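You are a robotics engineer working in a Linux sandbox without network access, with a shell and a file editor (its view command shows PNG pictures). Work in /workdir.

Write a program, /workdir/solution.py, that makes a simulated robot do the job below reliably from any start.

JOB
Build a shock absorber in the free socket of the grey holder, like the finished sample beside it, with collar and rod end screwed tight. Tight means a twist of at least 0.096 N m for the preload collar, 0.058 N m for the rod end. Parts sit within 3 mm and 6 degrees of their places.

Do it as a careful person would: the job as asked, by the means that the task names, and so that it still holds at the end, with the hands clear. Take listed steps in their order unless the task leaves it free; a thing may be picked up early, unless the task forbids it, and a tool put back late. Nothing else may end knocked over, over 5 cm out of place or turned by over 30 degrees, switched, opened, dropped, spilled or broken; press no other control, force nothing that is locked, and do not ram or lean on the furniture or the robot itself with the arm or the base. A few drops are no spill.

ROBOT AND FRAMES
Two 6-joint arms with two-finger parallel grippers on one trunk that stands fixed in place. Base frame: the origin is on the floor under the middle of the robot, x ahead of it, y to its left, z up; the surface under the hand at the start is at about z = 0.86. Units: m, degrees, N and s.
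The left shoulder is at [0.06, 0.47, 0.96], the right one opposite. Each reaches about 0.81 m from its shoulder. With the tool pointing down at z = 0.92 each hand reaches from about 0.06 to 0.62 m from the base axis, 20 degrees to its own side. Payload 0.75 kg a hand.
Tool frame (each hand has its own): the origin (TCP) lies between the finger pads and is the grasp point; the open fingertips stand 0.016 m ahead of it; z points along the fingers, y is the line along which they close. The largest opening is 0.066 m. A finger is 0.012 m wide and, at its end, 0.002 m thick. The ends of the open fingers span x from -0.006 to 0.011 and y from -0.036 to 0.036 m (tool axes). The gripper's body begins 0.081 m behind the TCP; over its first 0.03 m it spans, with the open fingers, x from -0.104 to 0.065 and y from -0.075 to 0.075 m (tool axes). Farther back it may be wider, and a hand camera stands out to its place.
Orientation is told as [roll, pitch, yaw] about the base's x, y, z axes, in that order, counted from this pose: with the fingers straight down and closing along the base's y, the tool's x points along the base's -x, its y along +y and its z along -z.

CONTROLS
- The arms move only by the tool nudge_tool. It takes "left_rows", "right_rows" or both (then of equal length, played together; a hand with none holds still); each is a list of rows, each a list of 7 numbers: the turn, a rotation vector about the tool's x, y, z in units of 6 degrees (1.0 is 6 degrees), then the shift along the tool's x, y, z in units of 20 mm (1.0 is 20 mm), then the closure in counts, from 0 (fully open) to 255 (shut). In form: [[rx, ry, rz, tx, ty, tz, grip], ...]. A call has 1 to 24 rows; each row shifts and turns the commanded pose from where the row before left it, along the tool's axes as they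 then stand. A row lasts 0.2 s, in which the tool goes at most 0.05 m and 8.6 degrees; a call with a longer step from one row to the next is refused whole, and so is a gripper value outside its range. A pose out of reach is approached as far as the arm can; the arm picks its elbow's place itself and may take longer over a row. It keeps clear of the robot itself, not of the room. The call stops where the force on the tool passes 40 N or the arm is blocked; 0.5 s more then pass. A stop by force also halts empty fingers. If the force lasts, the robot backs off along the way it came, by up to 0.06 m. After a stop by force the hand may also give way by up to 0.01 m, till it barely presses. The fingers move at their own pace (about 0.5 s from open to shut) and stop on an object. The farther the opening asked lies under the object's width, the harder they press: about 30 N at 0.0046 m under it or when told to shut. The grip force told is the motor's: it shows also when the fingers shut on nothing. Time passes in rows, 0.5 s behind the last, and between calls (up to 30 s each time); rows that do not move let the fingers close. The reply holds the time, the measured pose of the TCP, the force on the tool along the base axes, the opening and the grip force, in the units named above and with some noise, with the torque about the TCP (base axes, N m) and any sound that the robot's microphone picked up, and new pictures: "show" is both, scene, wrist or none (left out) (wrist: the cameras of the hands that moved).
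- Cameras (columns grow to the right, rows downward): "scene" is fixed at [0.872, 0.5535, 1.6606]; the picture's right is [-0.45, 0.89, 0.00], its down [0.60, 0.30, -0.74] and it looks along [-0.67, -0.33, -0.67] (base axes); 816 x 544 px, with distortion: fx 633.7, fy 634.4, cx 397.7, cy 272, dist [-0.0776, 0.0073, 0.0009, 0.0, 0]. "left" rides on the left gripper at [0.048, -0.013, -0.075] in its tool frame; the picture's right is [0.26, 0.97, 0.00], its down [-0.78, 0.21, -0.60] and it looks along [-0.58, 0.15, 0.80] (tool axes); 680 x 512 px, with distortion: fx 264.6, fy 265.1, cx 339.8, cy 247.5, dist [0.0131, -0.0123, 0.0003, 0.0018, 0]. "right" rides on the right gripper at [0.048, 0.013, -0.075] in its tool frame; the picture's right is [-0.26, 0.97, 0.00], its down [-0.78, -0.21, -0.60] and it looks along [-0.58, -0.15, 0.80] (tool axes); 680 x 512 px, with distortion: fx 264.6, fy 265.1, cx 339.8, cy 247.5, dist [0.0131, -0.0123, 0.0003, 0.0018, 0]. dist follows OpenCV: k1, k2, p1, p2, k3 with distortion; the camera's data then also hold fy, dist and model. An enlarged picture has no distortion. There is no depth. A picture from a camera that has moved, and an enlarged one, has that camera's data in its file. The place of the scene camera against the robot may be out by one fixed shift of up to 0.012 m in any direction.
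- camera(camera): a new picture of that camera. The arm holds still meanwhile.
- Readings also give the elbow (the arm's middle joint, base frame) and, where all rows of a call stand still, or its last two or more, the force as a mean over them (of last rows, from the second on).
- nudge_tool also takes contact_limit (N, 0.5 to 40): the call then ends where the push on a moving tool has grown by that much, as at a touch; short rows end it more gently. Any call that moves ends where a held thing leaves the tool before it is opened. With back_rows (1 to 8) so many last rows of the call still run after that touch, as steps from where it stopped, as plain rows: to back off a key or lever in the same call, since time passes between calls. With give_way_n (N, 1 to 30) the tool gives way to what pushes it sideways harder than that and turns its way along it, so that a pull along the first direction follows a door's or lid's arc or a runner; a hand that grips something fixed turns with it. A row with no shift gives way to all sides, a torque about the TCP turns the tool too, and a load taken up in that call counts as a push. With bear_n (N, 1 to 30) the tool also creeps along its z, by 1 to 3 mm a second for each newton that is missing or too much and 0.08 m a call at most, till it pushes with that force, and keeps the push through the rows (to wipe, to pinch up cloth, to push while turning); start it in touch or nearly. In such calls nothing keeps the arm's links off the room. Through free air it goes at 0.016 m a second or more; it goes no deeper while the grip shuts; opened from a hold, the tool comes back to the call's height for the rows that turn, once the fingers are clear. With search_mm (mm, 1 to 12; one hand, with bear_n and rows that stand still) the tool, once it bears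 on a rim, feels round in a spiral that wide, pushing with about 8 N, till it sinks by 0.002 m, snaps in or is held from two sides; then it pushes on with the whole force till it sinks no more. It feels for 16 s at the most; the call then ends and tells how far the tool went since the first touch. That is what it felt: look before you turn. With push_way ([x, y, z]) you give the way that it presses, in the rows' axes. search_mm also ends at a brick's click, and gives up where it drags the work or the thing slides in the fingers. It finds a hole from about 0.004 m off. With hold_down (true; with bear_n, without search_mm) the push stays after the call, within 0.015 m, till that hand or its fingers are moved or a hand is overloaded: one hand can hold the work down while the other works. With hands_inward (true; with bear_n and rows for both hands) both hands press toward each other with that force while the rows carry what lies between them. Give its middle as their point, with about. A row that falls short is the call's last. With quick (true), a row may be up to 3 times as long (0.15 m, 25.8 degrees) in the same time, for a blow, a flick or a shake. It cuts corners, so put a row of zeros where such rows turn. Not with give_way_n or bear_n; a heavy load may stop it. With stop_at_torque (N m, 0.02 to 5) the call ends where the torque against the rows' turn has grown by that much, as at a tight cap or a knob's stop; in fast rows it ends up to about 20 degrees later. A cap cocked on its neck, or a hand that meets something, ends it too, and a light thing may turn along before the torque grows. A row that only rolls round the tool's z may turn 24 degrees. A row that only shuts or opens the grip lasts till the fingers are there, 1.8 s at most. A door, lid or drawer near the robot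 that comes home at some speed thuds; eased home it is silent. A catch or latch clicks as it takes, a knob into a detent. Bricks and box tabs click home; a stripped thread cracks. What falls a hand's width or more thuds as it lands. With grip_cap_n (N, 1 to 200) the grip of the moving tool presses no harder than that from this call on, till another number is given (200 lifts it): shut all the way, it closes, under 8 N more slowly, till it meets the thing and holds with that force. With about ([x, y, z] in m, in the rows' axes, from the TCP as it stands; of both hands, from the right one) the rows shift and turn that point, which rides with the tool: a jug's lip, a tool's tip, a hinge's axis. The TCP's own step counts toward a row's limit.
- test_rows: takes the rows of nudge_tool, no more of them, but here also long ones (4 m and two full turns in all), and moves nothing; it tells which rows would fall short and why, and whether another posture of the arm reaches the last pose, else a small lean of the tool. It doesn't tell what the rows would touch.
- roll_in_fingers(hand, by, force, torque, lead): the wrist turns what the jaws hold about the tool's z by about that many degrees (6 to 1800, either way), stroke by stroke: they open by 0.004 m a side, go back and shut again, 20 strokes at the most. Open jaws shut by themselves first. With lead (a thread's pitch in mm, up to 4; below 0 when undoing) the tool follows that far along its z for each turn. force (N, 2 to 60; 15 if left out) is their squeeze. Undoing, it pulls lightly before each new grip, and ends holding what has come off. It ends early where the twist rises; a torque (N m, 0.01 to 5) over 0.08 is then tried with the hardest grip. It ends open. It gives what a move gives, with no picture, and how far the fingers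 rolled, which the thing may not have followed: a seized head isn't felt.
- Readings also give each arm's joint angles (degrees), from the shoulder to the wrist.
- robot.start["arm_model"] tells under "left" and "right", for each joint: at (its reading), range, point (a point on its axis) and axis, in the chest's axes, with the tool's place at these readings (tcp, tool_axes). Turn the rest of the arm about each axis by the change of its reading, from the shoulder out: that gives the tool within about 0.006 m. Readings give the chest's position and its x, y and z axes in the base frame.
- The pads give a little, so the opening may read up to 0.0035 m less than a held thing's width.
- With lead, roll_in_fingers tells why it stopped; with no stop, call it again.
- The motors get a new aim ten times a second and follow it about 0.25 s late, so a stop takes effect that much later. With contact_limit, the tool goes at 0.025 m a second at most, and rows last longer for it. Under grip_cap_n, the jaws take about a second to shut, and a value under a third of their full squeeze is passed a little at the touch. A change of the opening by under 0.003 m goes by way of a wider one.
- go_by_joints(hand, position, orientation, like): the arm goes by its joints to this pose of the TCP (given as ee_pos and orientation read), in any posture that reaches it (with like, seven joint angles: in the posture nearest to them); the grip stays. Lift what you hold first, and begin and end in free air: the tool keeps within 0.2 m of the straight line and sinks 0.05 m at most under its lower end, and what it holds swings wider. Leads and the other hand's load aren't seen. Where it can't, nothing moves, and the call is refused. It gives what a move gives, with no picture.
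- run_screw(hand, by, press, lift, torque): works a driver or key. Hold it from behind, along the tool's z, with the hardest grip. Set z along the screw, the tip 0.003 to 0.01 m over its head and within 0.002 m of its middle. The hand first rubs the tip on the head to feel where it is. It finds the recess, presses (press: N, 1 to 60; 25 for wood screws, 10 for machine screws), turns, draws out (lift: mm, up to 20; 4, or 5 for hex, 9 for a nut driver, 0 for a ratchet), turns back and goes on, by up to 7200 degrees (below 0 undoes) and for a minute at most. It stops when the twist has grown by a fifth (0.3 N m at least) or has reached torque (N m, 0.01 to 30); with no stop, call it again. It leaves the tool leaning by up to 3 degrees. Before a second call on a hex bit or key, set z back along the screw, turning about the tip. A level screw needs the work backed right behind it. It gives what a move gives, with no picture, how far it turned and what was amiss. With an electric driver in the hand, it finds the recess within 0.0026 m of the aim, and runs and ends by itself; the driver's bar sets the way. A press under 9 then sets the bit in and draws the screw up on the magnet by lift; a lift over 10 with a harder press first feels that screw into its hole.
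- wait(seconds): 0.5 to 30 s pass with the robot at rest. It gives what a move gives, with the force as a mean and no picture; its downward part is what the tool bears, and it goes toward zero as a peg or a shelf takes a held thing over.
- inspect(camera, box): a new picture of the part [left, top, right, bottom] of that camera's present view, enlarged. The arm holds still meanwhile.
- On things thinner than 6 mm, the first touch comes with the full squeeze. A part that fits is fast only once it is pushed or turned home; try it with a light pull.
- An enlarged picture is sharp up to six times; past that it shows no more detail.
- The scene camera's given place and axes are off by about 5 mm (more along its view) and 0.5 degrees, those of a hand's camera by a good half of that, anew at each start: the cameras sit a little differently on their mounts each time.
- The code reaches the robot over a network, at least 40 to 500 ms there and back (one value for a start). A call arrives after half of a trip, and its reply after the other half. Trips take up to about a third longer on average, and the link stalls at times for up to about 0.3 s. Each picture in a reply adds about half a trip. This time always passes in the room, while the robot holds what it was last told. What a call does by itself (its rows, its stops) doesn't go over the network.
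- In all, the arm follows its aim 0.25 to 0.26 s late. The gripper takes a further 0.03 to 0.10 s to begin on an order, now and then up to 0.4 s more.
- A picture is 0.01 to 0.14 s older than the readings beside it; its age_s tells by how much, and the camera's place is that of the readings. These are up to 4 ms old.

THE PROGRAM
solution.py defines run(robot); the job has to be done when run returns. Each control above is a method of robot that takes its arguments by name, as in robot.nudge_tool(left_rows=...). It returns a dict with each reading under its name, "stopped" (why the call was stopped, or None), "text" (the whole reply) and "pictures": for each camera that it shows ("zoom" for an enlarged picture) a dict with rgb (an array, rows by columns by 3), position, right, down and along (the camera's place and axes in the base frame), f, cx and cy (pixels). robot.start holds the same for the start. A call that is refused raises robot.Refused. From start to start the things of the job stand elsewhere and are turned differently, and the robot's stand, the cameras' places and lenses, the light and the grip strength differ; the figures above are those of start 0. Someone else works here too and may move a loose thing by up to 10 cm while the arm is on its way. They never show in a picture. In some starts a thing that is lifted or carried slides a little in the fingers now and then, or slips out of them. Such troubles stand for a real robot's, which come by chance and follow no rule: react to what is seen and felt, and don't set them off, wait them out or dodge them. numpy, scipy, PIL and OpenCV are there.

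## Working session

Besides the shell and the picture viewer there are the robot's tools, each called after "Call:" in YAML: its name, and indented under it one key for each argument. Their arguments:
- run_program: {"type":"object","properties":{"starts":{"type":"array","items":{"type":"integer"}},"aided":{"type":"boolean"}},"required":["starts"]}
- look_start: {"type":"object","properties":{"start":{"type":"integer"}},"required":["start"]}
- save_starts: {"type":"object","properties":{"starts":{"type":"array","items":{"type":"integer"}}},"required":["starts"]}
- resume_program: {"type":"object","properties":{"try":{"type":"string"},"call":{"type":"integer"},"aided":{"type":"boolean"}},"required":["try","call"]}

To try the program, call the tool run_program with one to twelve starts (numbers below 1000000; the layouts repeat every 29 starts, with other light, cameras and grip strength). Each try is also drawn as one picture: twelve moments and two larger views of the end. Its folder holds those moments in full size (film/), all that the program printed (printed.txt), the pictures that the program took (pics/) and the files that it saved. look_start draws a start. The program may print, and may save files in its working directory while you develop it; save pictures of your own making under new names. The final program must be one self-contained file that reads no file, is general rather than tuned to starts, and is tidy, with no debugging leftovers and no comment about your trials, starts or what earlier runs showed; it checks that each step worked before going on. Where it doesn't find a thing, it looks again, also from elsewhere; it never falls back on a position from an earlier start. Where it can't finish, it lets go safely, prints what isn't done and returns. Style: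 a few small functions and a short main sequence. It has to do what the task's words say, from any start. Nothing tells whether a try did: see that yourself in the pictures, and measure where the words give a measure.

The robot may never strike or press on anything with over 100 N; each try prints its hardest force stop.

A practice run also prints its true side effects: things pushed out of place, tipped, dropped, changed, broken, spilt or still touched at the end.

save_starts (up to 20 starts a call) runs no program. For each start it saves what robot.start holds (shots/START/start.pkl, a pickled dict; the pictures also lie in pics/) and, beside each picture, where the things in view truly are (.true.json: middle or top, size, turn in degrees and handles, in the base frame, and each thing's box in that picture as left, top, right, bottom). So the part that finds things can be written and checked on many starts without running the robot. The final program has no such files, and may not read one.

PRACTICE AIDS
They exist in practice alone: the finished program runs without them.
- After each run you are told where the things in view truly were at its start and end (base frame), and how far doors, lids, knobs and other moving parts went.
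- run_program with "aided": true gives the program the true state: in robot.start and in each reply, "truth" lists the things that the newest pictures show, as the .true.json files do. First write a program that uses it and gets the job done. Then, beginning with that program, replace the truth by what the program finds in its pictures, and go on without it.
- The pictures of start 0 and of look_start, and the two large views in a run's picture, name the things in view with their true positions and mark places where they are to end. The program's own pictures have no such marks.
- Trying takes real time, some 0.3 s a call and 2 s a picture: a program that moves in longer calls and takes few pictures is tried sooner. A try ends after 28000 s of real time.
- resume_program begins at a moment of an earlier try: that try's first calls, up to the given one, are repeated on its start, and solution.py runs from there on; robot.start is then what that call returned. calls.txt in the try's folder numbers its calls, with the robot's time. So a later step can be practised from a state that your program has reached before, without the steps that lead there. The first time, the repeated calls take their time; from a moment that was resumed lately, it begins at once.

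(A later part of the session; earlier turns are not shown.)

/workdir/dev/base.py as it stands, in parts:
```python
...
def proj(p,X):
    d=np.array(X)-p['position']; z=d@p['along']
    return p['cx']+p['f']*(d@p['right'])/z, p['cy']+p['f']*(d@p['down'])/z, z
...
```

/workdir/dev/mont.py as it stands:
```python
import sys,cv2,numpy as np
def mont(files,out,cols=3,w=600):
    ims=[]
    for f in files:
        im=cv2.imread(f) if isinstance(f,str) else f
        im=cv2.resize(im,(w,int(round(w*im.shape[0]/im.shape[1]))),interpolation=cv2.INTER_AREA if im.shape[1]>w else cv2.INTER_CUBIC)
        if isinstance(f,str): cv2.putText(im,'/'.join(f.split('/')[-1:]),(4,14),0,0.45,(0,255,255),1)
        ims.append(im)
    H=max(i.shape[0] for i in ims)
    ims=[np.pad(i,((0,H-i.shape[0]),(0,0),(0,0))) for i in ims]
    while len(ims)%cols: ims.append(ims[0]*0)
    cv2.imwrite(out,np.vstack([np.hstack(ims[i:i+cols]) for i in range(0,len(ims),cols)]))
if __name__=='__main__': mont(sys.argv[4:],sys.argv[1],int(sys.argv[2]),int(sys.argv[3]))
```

```bash
cd /workdir; head -90 runs/006_start1/printed.txt | cut -c1-150; ls runs/006_start1/pics/*.png; python3 dev/mont.py view/m.png 3 660 $(ls runs/006_start1/pics/*zoom.png )
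```

```text
4.3 [0.3302, -0.1995, 1.0408] [-1.6, -43.9, 0.5] F [2.7, 6.0, 0.4] M [-0.07, 0.06, -0.1] [64.4, -8.3, 0.0, 113.9, -45.7, 62.4, 82.2] 0.0659 0.1 None
8.3 [0.33, -0.1994, 1.0411] [-1.5, -44.0, 0.7] F [2.3, 5.5, 0.6] M [-0.06, 0.03, -0.1] [64.4, -8.4, 0.0, 114.0, -45.7, 62.2, 82.1] 0.0659 0.0 None
real 7.169227600097656
10.4 [0.3986, -0.2001, 0.9729] [-0.5, -47.6, 0.1] F [0.2, 0.4, 2.2] M [-0.06, 0.04, -0.14] [54.8, 2.3, 0.0, 117.6, -58.2, 45.6, 92.3] 0.0659 0.1 None
14.3 [0.3983, -0.2, 0.972] [-0.6, -47.5, 0.4] F [-0.3, 0.7, 2.6] M [-0.03, 0.09, -0.07] [54.8, 2.4, 0.0, 117.7, -58.3, 45.4, 92.3] 0.0659 0.1 None
real 19.038580894470215
20.1 [0.3674, -0.0942, 0.9775] [-1.1, -44.0, 20.8] F [-3.7, -5.0, 0.3] M [-0.1, -0.05, -0.08] [61.9, 8.4, 0.0, 106.7, -47.2, 39.9, 72.0] 0.0659 0.0 No
23.9 [0.368, -0.0928, 0.9775] [-0.8, -43.9, 20.5] F [-2.0, -3.4, 0.7] M [0.05, 0.04, 0.02] [61.9, 8.6, 0.0, 106.3, -47.0, 39.9, 72.0] 0.0659 0.1 None
real 33.958757400512695
axis 0
27.6 [0.3683, -0.0925, 0.9778] [-0.8, -44.0, 20.5] F [-0.9, -0.1, 1.2] M [-0.01, 0.06, -0.07] [61.9, 8.6, 0.0, 106.3, -47.1, 39.9, 72.1] 0.0659 0.1 No
28.7 [0.3684, -0.0926, 0.9779] [-0.6, -44.1, 20.2] F [0.9, 0.5, 1.5] M [0.0, 0.07, -0.04] [61.9, 8.6, 0.0, 106.3, -47.3, 39.9, 72.5] 0.0659 0.1 None
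29.9 [0.3684, -0.0926, 0.9779] [-0.6, -44.2, 20.1] F [0.0, 0.1, 2.3] M [-0.03, 0.07, -0.16] [61.9, 8.6, 0.0, 106.3, -47.4, 39.9, 72.7] 0.0659 0.0 None
31.1 [0.3681, -0.0928, 0.9767] [-0.6, -44.1, 20.1] F [1.7, 1.8, 1.8] M [-0.08, 0.08, -0.12] [62.0, 8.6, 0.0, 106.5, -47.5, 39.9, 72.9] 0.0659 0.1 None
32.2 [0.3675, -0.0932, 0.9757] [-0.6, -44.1, 20.1] F [1.2, 1.5, 2.1] M [-0.08, 0.05, -0.11] [62.0, 8.6, 0.0, 106.7, -47.7, 39.8, 73.1] 0.0659 0.1 None
33.3 [0.3663, -0.0926, 0.9752] [-0.6, -44.2, 20.1] F [0.8, 1.6, 1.9] M [-0.08, 0.07, -0.1] [62.2, 8.7, 0.0, 106.8, -47.9, 39.8, 73.5] 0.0659 0.1 None
34.5 [0.3661, -0.0929, 0.9747] [-0.7, -44.1, 20.1] F [0.6, 0.8, 2.4] M [-0.09, 0.07, -0.11] [62.2, 8.7, 0.0, 106.9, -47.9, 39.7, 73.5] 0.0659 0.0 None
35.6 [0.3648, -0.0936, 0.9728] [-0.8, -44.1, 20.2] F [1.4, 2.4, 1.8] M [-0.08, 0.03, -0.12] [62.3, 8.7, 0.0, 107.2, -48.2, 39.7, 74.0] 0.0659 0.1 None
36.7 [0.3646, -0.0936, 0.9721] [-0.8, -44.1, 20.2] F [2.2, 1.8, 1.6] M [-0.04, 0.06, -0.12] [62.4, 8.7, 0.0, 107.4, -48.4, 39.6, 74.2] 0.0659 0.1 None
37.9 [0.3641, -0.094, 0.9716] [-0.8, -44.1, 20.2] F [1.1, 2.5, 2.6] M [-0.04, 0.04, -0.12] [62.4, 8.7, 0.0, 107.6, -48.6, 39.6, 74.5] 0.0659 0.1 None
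39.0 [0.364, -0.0941, 0.9714] [-0.8, -44.1, 20.2] F [0.4, 0.5, 1.2] M [-0.08, 0.05, -0.09] [62.4, 8.7, 0.0, 107.6, -48.6, 39.5, 74.5] 0.0659 0.1 None
40.1 [0.364, -0.0941, 0.9713] [-1.0, -44.0, 20.4] F [-0.9, -1.2, 0.5] M [-0.04, -0.02, -0.02] [62.4, 8.7, 0.0, 107.6, -48.6, 39.5, 74.3] 0.0659 0.1 No
41.2 [0.3638, -0.094, 0.9712] [-1.1, -44.0, 20.6] F [-0.2, -1.7, 0.2] M [0.02, -0.06, 0.06] [62.4, 8.7, 0.0, 107.6, -48.5, 39.5, 74.1] 0.0659 0.2 None
42.3 [0.3633, -0.0939, 0.971] [-1.1, -43.8, 20.8] F [-1.8, -3.1, -1.2] M [0.06, -0.04, 0.09] [62.4, 8.7, 0.0, 107.6, -48.2, 39.6, 73.8] 0.0659 0.0 Non
43.5 [0.3634, -0.0937, 0.9711] [-1.2, -43.8, 20.9] F [-1.6, -3.0, -1.1] M [0.0, -0.04, 0.01] [62.4, 8.7, 0.0, 107.5, -48.2, 39.6, 73.7] 0.0659 0.0 Non
44.5 [0.3644, -0.0928, 0.9727] [-1.0, -43.9, 20.8] F [-2.0, -5.1, -1.0] M [0.07, -0.08, 0.14] [62.3, 8.7, 0.0, 107.2, -47.9, 39.6, 73.3] 0.0659 0.0 No
45.8 [0.3648, -0.0925, 0.9733] [-1.0, -43.9, 20.7] F [-1.6, -3.9, -1.4] M [0.09, -0.05, 0.15] [62.3, 8.7, 0.0, 107.0, -47.8, 39.7, 73.2] 0.0659 0.1 No
46.9 [0.3652, -0.0928, 0.9733] [-1.1, -43.9, 20.8] F [-2.1, -4.2, -1.3] M [0.08, -0.06, 0.09] [62.2, 8.7, 0.0, 107.0, -47.6, 39.7, 72.9] 0.0659 0.1 No
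48.0 [0.3662, -0.0919, 0.9756] [-1.0, -44.0, 20.8] F [-3.1, -5.1, -0.2] M [0.11, -0.03, 0.11] [62.2, 8.7, 0.0, 106.6, -47.4, 39.8, 72.5] 0.0659 0.1 No
49.1 [0.3667, -0.0923, 0.9757] [-1.1, -43.9, 20.9] F [-2.1, -3.6, -1.2] M [0.06, -0.04, 0.1] [62.1, 8.7, 0.0, 106.5, -47.2, 39.9, 72.2] 0.0659 0.0 Non
50.3 [0.3676, -0.0913, 0.9774] [-0.9, -44.0, 20.8] F [-2.1, -4.9, -0.3] M [0.07, -0.06, 0.13] [62.0, 8.7, 0.0, 106.2, -47.1, 39.9, 72.0] 0.0659 0.0 No
51.4 [0.3679, -0.0918, 0.9776] [-1.0, -44.0, 20.8] F [-2.7, -3.9, -1.7] M [0.08, -0.05, 0.14] [61.9, 8.7, 0.0, 106.1, -46.9, 39.9, 71.7] 0.0659 0.1 No
52.5 [0.369, -0.0907, 0.9792] [-0.8, -44.1, 20.7] F [-2.4, -5.3, -0.7] M [0.07, -0.05, 0.15] [61.9, 8.8, 0.0, 105.8, -46.8, 40.0, 71.6] 0.0659 0.0 Non
53.6 [0.3698, -0.0911, 0.9794] [-0.9, -44.0, 20.7] F [-2.5, -4.7, -1.7] M [0.08, -0.06, 0.11] [61.7, 8.8, 0.0, 105.6, -46.5, 40.1, 71.2] 0.0659 0.1 No
axis 1
54.8 [0.3703, -0.0903, 0.98] [-0.9, -44.1, 20.6] F [-1.9, -4.6, -0.2] M [0.1, -0.06, 0.1] [61.7, 8.9, 0.0, 105.4, -46.5, 40.2, 71.2] 0.0659 0.1 None
55.9 [0.3704, -0.0902, 0.9801] [-0.8, -44.1, 20.6] F [-2.1, -4.3, -1.4] M [0.13, -0.05, 0.12] [61.7, 8.9, 0.0, 105.4, -46.5, 40.2, 71.2] 0.0659 0.1 No
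57.1 [0.371, -0.0903, 0.9805] [-0.9, -44.1, 20.5] F [-3.0, -4.6, -0.7] M [0.07, -0.08, 0.14] [61.7, 9.0, 0.0, 105.2, -46.5, 40.4, 71.2] 0.0659 0.1 Non
58.2 [0.3706, -0.0896, 0.9801] [-1.0, -44.0, 20.6] F [-2.3, -5.4, -0.4] M [0.08, -0.03, 0.12] [61.8, 9.1, 0.0, 105.1, -46.5, 40.4, 71.2] 0.0659 0.1 No
59.4 [0.3701, -0.0886, 0.9802] [-1.1, -44.0, 20.7] F [-2.8, -5.8, -1.6] M [0.08, -0.04, 0.12] [62.0, 9.2, 0.0, 104.9, -46.5, 40.6, 71.2] 0.0659 0.0 No
60.5 [0.3704, -0.088, 0.9808] [-1.1, -44.1, 20.6] F [-2.4, -5.5, -0.7] M [0.04, -0.05, 0.08] [62.0, 9.3, 0.0, 104.7, -46.5, 40.7, 71.2] 0.0659 0.1 Non
61.7 [0.3703, -0.087, 0.9804] [-1.1, -44.0, 20.6] F [-1.5, -5.6, 0.5] M [0.07, -0.06, 0.11] [62.1, 9.4, 0.0, 104.6, -46.5, 40.8, 71.2] 0.0659 0.0 None
62.8 [0.3694, -0.0863, 0.9806] [-1.1, -44.1, 20.7] F [-3.0, -5.9, 0.3] M [0.04, -0.07, 0.12] [62.2, 9.5, 0.0, 104.4, -46.5, 40.9, 71.3] 0.0659 0.0 Non
64.0 [0.3689, -0.0843, 0.9811] [-1.1, -44.1, 20.7] F [-3.3, -4.9, 0.1] M [0.06, -0.04, 0.1] [62.4, 9.7, 0.0, 104.1, -46.4, 41.1, 71.3] 0.0659 0.1 None
65.1 [0.3683, -0.0836, 0.9809] [-0.9, -44.1, 20.5] F [-2.1, -4.4, -0.3] M [0.11, 0.0, 0.09] [62.5, 9.7, 0.0, 104.1, -46.4, 41.1, 71.5] 0.0659 0.0 None
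66.2 [0.3684, -0.0834, 0.9803] [-1.0, -44.0, 20.6] F [-1.9, -4.4, 0.5] M [0.01, -0.01, 0.07] [62.5, 9.8, 0.0, 104.0, -46.4, 41.1, 71.5] 0.0659 0.0 Non
67.4 [0.3685, -0.0833, 0.9803] [-1.0, -44.0, 20.6] F [-1.3, -0.8, 0.1] M [-0.02, -0.01, -0.03] [62.5, 9.9, 0.0, 104.0, -46.4, 41.1, 71.5] 0.0659 0.1 N
68.5 [0.3684, -0.0831, 0.9803] [-0.9, -44.0, 20.6] F [0.1, 0.3, 1.0] M [-0.11, 0.04, -0.1] [62.5, 9.9, 0.0, 104.0, -46.4, 41.1, 71.5] 0.0659 0.0 None
69.6 [0.3689, -0.0833, 0.9802] [-0.8, -44.1, 20.5] F [0.9, 1.9, 0.9] M [-0.09, 0.04, -0.13] [62.5, 9.9, 0.0, 104.0, -46.4, 41.0, 71.5] 0.0659 0.1 None
70.8 [0.3703, -0.0843, 0.9799] [-0.9, -44.0, 20.4] F [0.8, 2.3, 1.2] M [-0.12, 0.0, -0.09] [62.2, 9.9, 0.0, 104.1, -46.4, 40.9, 71.4] 0.0659 0.0 None
71.9 [0.3702, -0.0847, 0.9793] [-0.9, -44.0, 20.5] F [-0.4, 3.5, 1.0] M [-0.09, -0.02, -0.12] [62.2, 9.9, 0.0, 104.2, -46.4, 40.8, 71.4] 0.0659 0.0 No
73.1 [0.37, -0.0854, 0.9786] [-1.0, -43.9, 20.5] F [1.1, 3.6, 0.5] M [-0.06, 0.02, -0.07] [62.2, 9.9, 0.0, 104.3, -46.4, 40.8, 71.4] 0.0659 0.1 None
74.2 [0.3705, -0.0871, 0.9771] [-1.2, -43.8, 20.7] F [1.4, 4.2, 0.1] M [-0.07, -0.01, -0.07] [62.0, 9.8, 0.0, 104.6, -46.4, 40.7, 71.3] 0.0659 0.0 Non
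75.3 [0.3705, -0.0874, 0.9765] [-1.2, -43.7, 20.7] F [2.0, 5.7, -0.4] M [-0.14, 0.0, -0.12] [62.0, 9.8, 0.0, 104.7, -46.4, 40.6, 71.3] 0.0659 0.0 None
76.4 [0.3719, -0.0885, 0.9764] [-1.3, -43.7, 20.7] F [1.0, 5.2, 0.0] M [-0.1, -0.03, -0.09] [61.7, 9.8, 0.0, 104.8, -46.4, 40.4, 71.1] 0.0659 0.0 None
77.5 [0.3719, -0.0889, 0.9758] [-1.3, -43.7, 20.8] F [3.4, 5.2, 0.0] M [-0.12, -0.05, -0.07] [61.7, 9.8, 0.0, 104.9, -46.4, 40.4, 71.1] 0.0659 0.1 Non
78.6 [0.3719, -0.09, 0.9742] [-1.4, -43.5, 20.8] F [3.5, 5.2, -0.3] M [-0.15, 0.04, -0.08] [61.5, 9.8, 0.0, 105.2, -46.4, 40.1, 71.1] 0.0659 0.0 None
79.8 [0.3725, -0.0909, 0.9736] [-1.5, -43.5, 20.9] F [2.1, 7.1, -1.1] M [-0.12, 0.02, -0.1] [61.4, 9.7, 0.0, 105.3, -46.4, 40.1, 71.0] 0.0659 0.1 None
80.9 [0.3722, -0.0922, 0.9723] [-1.5, -43.4, 21.0] F [3.4, 6.8, -1.4] M [-0.08, 0.02, -0.12] [61.3, 9.7, 0.0, 105.6, -46.4, 39.9, 71.0] 0.0659 0.2 Non
axis 2
82.0 [0.3724, -0.0924, 0.9724] [-1.5, -43.4, 21.0] F [1.3, 4.4, -1.0] M [-0.09, 0.04, -0.1] [61.3, 9.7, 0.0, 105.6, -46.4, 39.9, 71.0] 0.0659 0.0 None
83.1 [0.3734, -0.0926, 0.9726] [-1.4, -43.4, 20.8] F [1.7, 3.3, -0.1] M [-0.05, 0.04, -0.1] [61.2, 9.7, 0.0, 105.6, -46.4, 39.7, 71.0] 0.0659 0.0 None
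84.2 [0.3742, -0.0927, 0.9727] [-1.2, -43.5, 20.7] F [1.2, 3.7, -0.2] M [-0.05, 0.07, -0.13] [61.1, 9.6, 0.0, 105.6, -46.4, 39.6, 71.0] 0.0659 0.0 Non
85.4 [0.3742, -0.0928, 0.9728] [-1.2, -43.5, 20.7] F [1.0, 2.8, -0.3] M [-0.08, 0.06, -0.13] [61.1, 9.6, 0.0, 105.6, -46.4, 39.5, 71.0] 0.0659 0.1 Non
86.5 [0.3754, -0.0936, 0.9732] [-1.2, -43.6, 20.6] F [0.1, 1.0, -0.7] M [-0.07, 0.05, -0.12] [60.8, 9.6, 0.0, 105.6, -46.5, 39.4, 70.9] 0.0659 0.1 Non
87.6 [0.3755, -0.0934, 0.9734] [-1.2, -43.6, 20.6] F [-0.4, 0.7, 0.2] M [-0.06, 0.07, -0.09] [60.8, 9.6, 0.0, 105.6, -46.5, 39.4, 70.9] 0.0659 0.0 Non
88.8 [0.3756, -0.0931, 0.9736] [-1.1, -43.7, 20.7] F [-0.8, -1.6, 0.3] M [-0.1, 0.08, -0.13] [60.8, 9.6, 0.0, 105.6, -46.6, 39.3, 70.9] 0.0659 0.0 Non
89.9 [0.3763, -0.093, 0.974] [-1.0, -43.8, 20.7] F [-0.5, -1.1, 0.0] M [-0.08, 0.08, -0.1] [60.7, 9.6, 0.0, 105.6, -46.7, 39.1, 70.9] 0.0659 0.1 None
91.1 [0.3774, -0.0932, 0.9741] [-0.9, -43.9, 20.6] F [-1.7, -0.8, 1.0] M [-0.07, 0.05, -0.1] [60.6, 9.6, 0.0, 105.6, -46.7, 39.0, 70.9] 0.0659 0.0 Non
92.2 [0.3776, -0.093, 0.9743] [-0.9, -43.9, 20.6] F [-1.9, -3.0, 0.2] M [-0.07, 0.0, -0.11] [60.6, 9.6, 0.0, 105.6, -46.8, 38.9, 71.0] 0.0659 0.0 None
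93.3 [0.3777, -0.0929, 0.9743] [-0.9, -44.0, 20.6] F [-2.2, -2.0, 0.4] M [-0.06, 0.06, -0.11] [60.6, 9.6, 0.0, 105.6, -46.8, 38.9, 71.0] 0.0659 0.1 No
94.5 [0.3778, -0.0929, 0.9744] [-0.9, -44.0, 20.6] F [-1.6, -1.8, -0.3] M [0.05, 0.03, 0.0] [60.6, 9.7, 0.0, 105.5, -46.8, 38.9, 71.0] 0.0659 0.1 None
95.6 [0.3778, -0.0928, 0.9744] [-0.9, -44.0, 20.6] F [-0.3, -1.4, -0.8] M [0.13, -0.03, 0.11] [60.6, 9.7, 0.0, 105.5, -46.8, 38.9, 71.0] 0.0659 0.0 No
96.7 [0.3778, -0.0929, 0.9744] [-0.9, -44.0, 20.5] F [1.0, 0.2, 0.4] M [0.08, -0.01, 0.09] [60.6, 9.7, 0.0, 105.5, -46.8, 38.9, 71.0] 0.0659 0.1 None
97.9 [0.3778, -0.0933, 0.9743] [-1.0, -43.9, 20.6] F [1.7, 1.9, -1.4] M [0.1, 0.0, 0.12] [60.6, 9.7, 0.0, 105.5, -46.8, 39.1, 71.0] 0.0659 0.1 None
99.0 [0.3773, -0.0935, 0.9742] [-1.2, -43.9, 20.6] F [2.2, 0.7, -0.1] M [0.03, -0.03, 0.11] [60.7, 9.6, 0.0, 105.5, -46.8, 39.2, 71.0] 0.0659 0.1 None
100.1 [0.3766, -0.0935, 0.9738] [-1.2, -43.8, 20.6] F [1.5, 1.4, -1.4] M [0.1, -0.07, 0.1] [60.7, 9.6, 0.0, 105.5, -46.7, 39.4, 71.0] 0.0659 0.1 None
101.2 [0.3761, -0.0935, 0.9736] [-1.3, -43.7, 20.7] F [2.7, 1.9, -2.6] M [0.08, -0.1, 0.14] [60.8, 9.6, 0.0, 105.6, -46.6, 39.5, 70.9] 0.0659 0.1 None
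102.5 [0.3753, -0.0936, 0.9735] [-1.4, -43.6, 20.7] F [2.1, 2.7, -1.7] M [0.07, -0.05, 0.09] [60.9, 9.6, 0.0, 105.6, -46.5, 39.6, 70.9] 0.0659 0.2 Non
103.6 [0.375, -0.0935, 0.9736] [-1.4, -43.6, 20.8] F [3.5, 5.4, -1.0] M [0.05, -0.04, 0.09] [60.9, 9.6, 0.0, 105.6, -46.5, 39.6, 70.9] 0.0659 0.1 None
104.7 [0.3747, -0.0936, 0.9742] [-1.4, -43.6, 20.8] F [3.2, 5.4, -1.6] M [0.1, -0.09, 0.11] [61.0, 9.5, 0.0, 105.6, -46.5, 39.7, 70.8] 0.0659 0.2 None
105.8 [0.3741, -0.0937, 0.9747] [-1.4, -43.6, 20.8] F [4.0, 5.3, -1.2] M [0.04, -0.08, 0.16] [61.0, 9.4, 0.0, 105.6, -46.4, 39.8, 70.8] 0.0659 0.0 Non
107.0 [0.3735, -0.0938, 0.9756] [-1.4, -43.6, 20.7] F [4.0, 6.4, -1.8] M [0.08, -0.04, 0.12] [61.1, 9.2, 0.0, 105.7, -46.4, 39.9, 70.8] 0.0659 0.1 Non
108.1 [0.3727, -0.0939, 0.9761] [-1.4, -43.6, 20.7] F [3.1, 5.6, -2.4] M [0.06, -0.05, 0.13] [61.2, 9.1, 0.0, 105.7, -46.3, 40.0, 70.7] 0.0659 0.1 Non
t: 108.1
left_ee_pos: [0.2493, 0.3502, 1.0966]
left_orientation: [0.3, 0.5, -0.1]
left_ft_force: [0.1, -0.4, 0.2]
left_moment: [0.01, 0.0, 0.02]
left_opening: 0.0659
runs/006_start1/pics/000_left.png
runs/006_start1/pics/000_right.png
runs/006_start1/pics/000_scene.png
runs/006_start1/pics/005_right.png
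runs/006_start1/pics/009_right.png
runs/006_start1/pics/010_zoom.png
runs/006_start1/pics/011_zoom.png
runs/006_start1/pics/012_zoom.png
runs/006_start1/pics/013_zoom.png
runs/006_start1/pics/014_scene.png
runs/006_start1/pics/015_zoom.png
runs/006_start1/pics/019_right.png
runs/006_start1/pics/020_zoom.png
runs/006_start1/pics/021_zoom.png
runs/006_start1/pics/022_zoom.png
```

View /workdir/view/m.png

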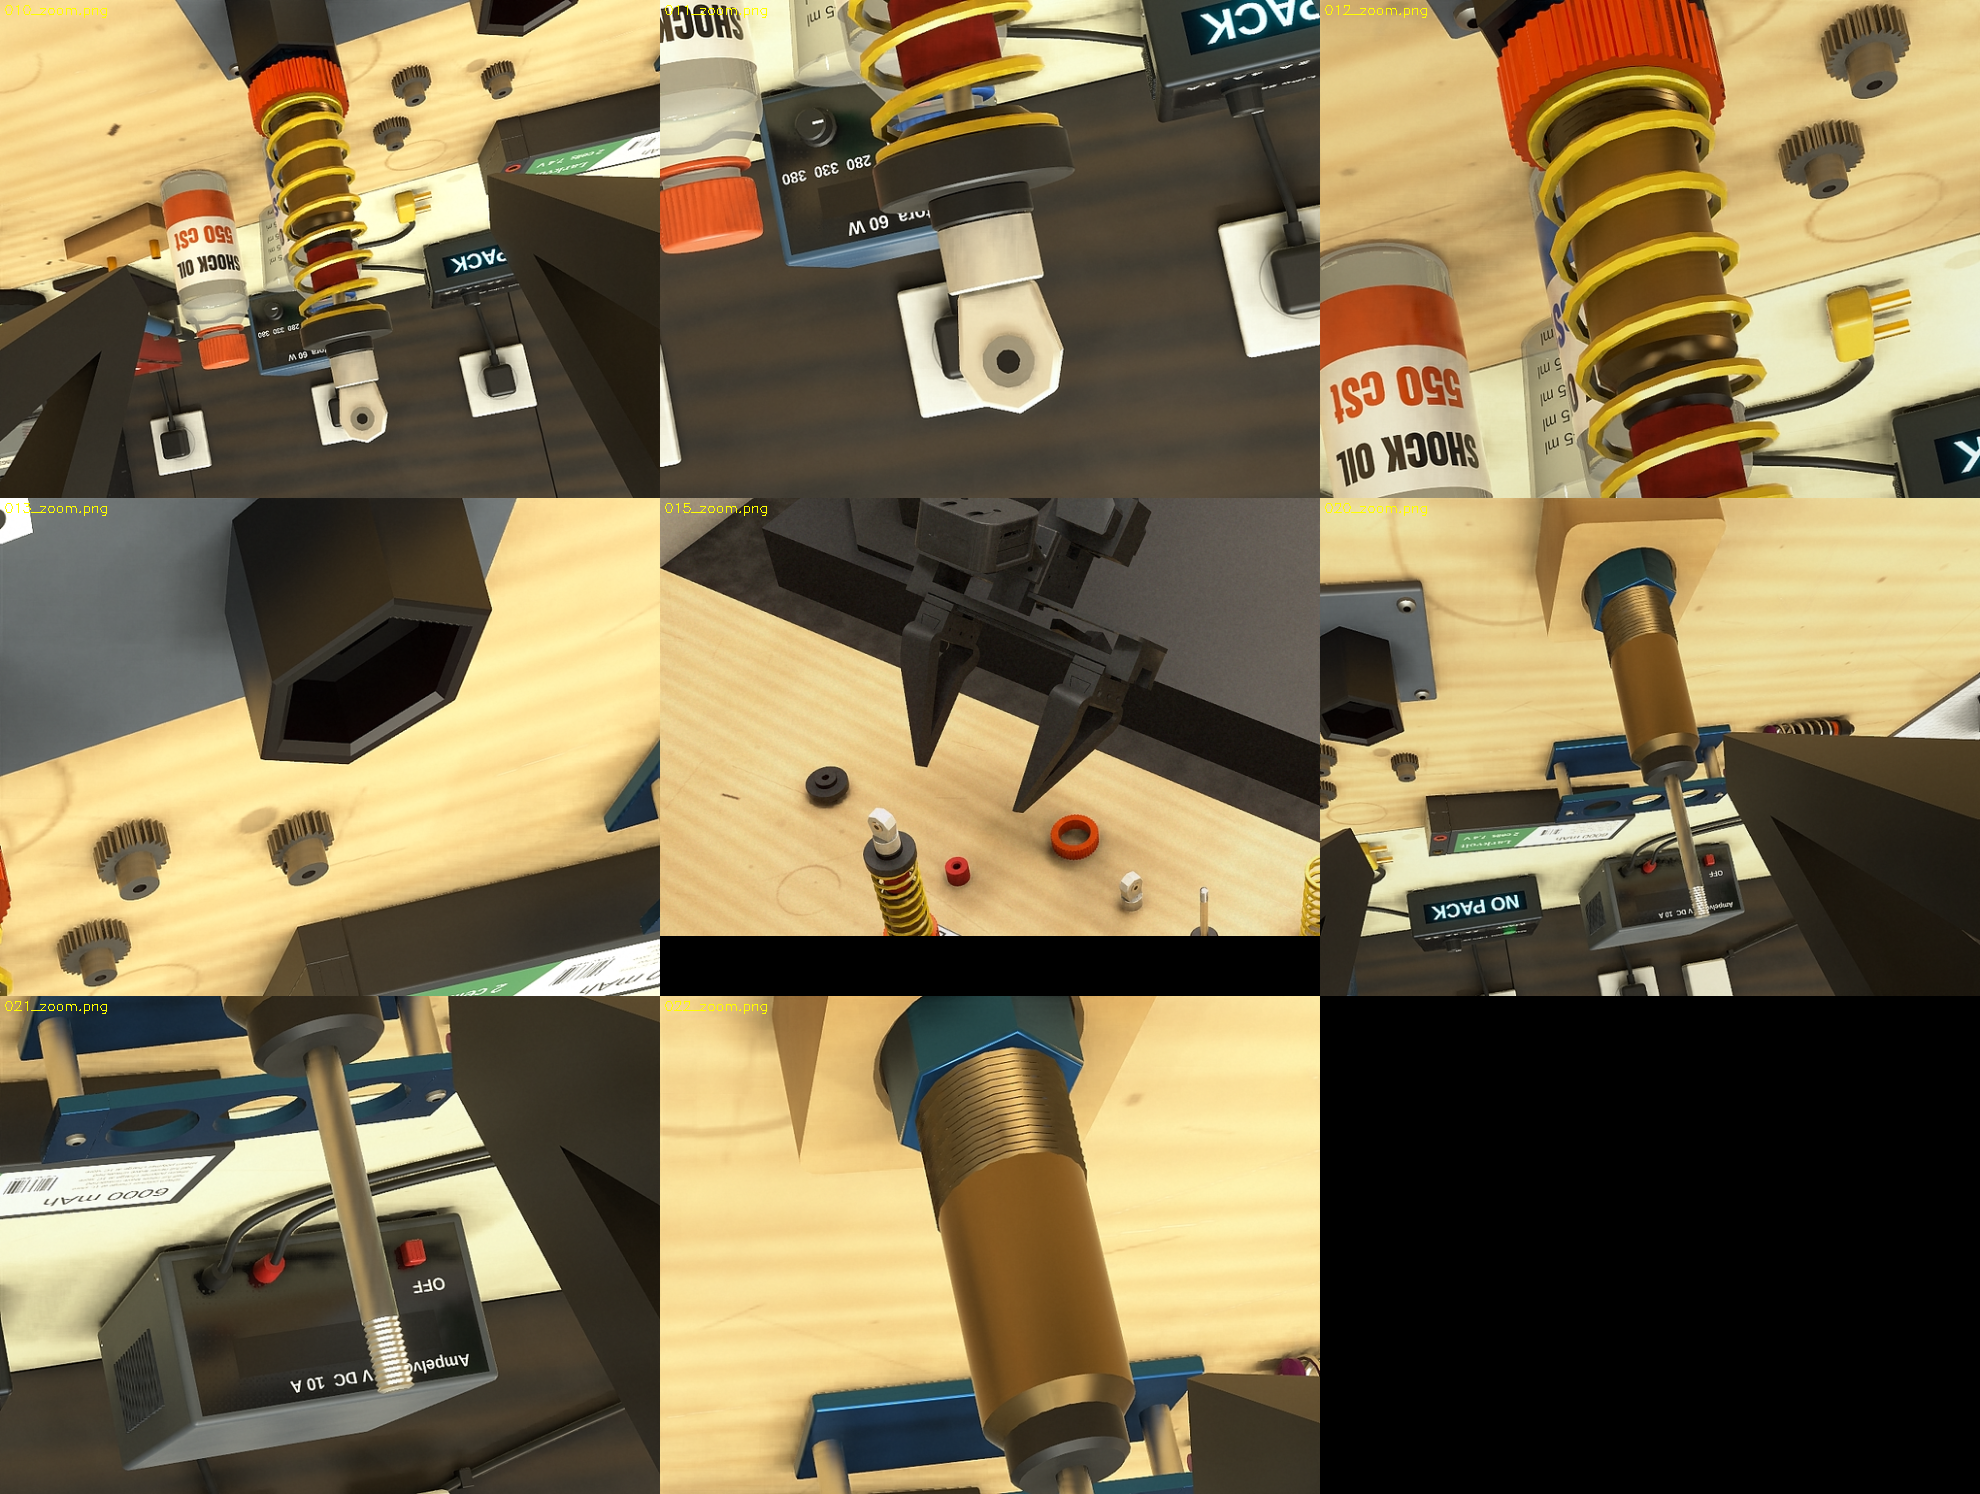

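```bash
cd /workdir; cat > dev/rect.py <<'E'
import json,cv2,numpy as np
def load(path):
    p=json.load(open(path.replace('.png','.json')))
    p={k:(np.array(v) if isinstance(v,list) else v) for k,v in p.items()}
    p['rgb']=cv2.imread(path)[...,::-1].copy(); return p
def project(p,X):
    d=np.asarray(X,float)-p['position']; z=d@p['along']; x=d@p['right']/z; y=d@p['down']/z
    if 'dist' in p:
        k1,k2,p1,p2,k3=p['dist']; r=x*x+y*y; s=1+k1*r+k2*r*r+k3*r**3
        x,y=x*s+2*p1*x*y+p2*(r+2*x*x), y*s+p1*(r+2*y*y)+2*p2*x*y
    return np.stack([p['cx']+p['f']*x,p['cy']+p.get('fy',p['f'])*y],-1)
def plane(p,o,a,b,ar,br,ppm=8,grid=10,gamma=1):
    A=np.arange(ar[0]*ppm,ar[1]*ppm)/ppm; B=np.arange(br[1]*ppm,br[0]*ppm,-1)/ppm
    X=np.array(o)+1e-3*(A[None,:,None]*np.array(a)+B[:,None,None]*np.array(b))
    uv=project(p,X).astype(np.float32)
    im=cv2.remap(p['rgb'][...,::-1].copy(),uv[...,0],uv[...,1],cv2.INTER_CUBIC)
    im=((im/255.)**gamma*255).astype(np.uint8)
    if grid:
        ov=im.copy()
        for g in range(int(np.ceil(ar[0]/grid))*grid,ar[1],grid):
            x=int((g-ar[0])*ppm); cv2.line(ov,(x,0),(x,im.shape[0]),(0,255,0),1); cv2.putText(im,str(g),(x+2,12),0,0.4,(255,0,255),1)
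        for g in range(int(np.ceil(br[0]/grid))*grid,br[1],grid):
            y=int((br[1]-g)*ppm); cv2.line(ov,(0,y),(im.shape[1],y),(0,255,0),1); cv2.putText(im,str(g),(2,y-2),0,0.4,(255,0,255),1)
        im=cv2.addWeighted(im,0.7,ov,0.3,0)
    return im
def side(p,c,ar,br,**k):
    d=np.array([c[0],c[1],0])-p['position']; d[2]=0; d/=np.linalg.norm(d)
    return plane(p,[c[0],c[1],0.86],np.cross(d,[0,0,1]),[0,0,1],ar,br,**k)
E
cat > dev/t1.py <<'E'
from rect import *
a=load('runs/004_start1/pics/001_zoom.png'); b=load('runs/004_start1/pics/002_zoom.png');c=load('runs/004_start1/pics/003_zoom.png')
i1=plane(a,[0.475,-0.202,0.863],[0,1,0],[-1,0,0],(-40,110),(-45,45),ppm=6,gamma=0.7)
i2=plane(c,[0.475,-0.202,0.886],[0,1,0],[-1,0,0],(40,100),(-22,23),ppm=12,grid=5,gamma=0.5)
cv2.imwrite('view/m.png',np.hstack([i1,i2]))
ims=[side(a,[0.475,-0.202],(-30,30),(-10,160),ppm=6),side(b,[0.425,-0.042],(-30,30),(-10,160),ppm=6),side(b,[0.342,-0.009],(-30,30),(-10,160),ppm=6)]
for n,cc in [('010',[0.475,-0.202]),('020',[0.425,-0.042])]:
    ims.append(side(load(f'runs/006_start1/pics/{n}_zoom.png'),cc,(-30,30),(-10,160),ppm=6))
cv2.imwrite('view/m2.png',np.hstack(ims))
E
python3 dev/t1.py
```

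```text
(no output)
```

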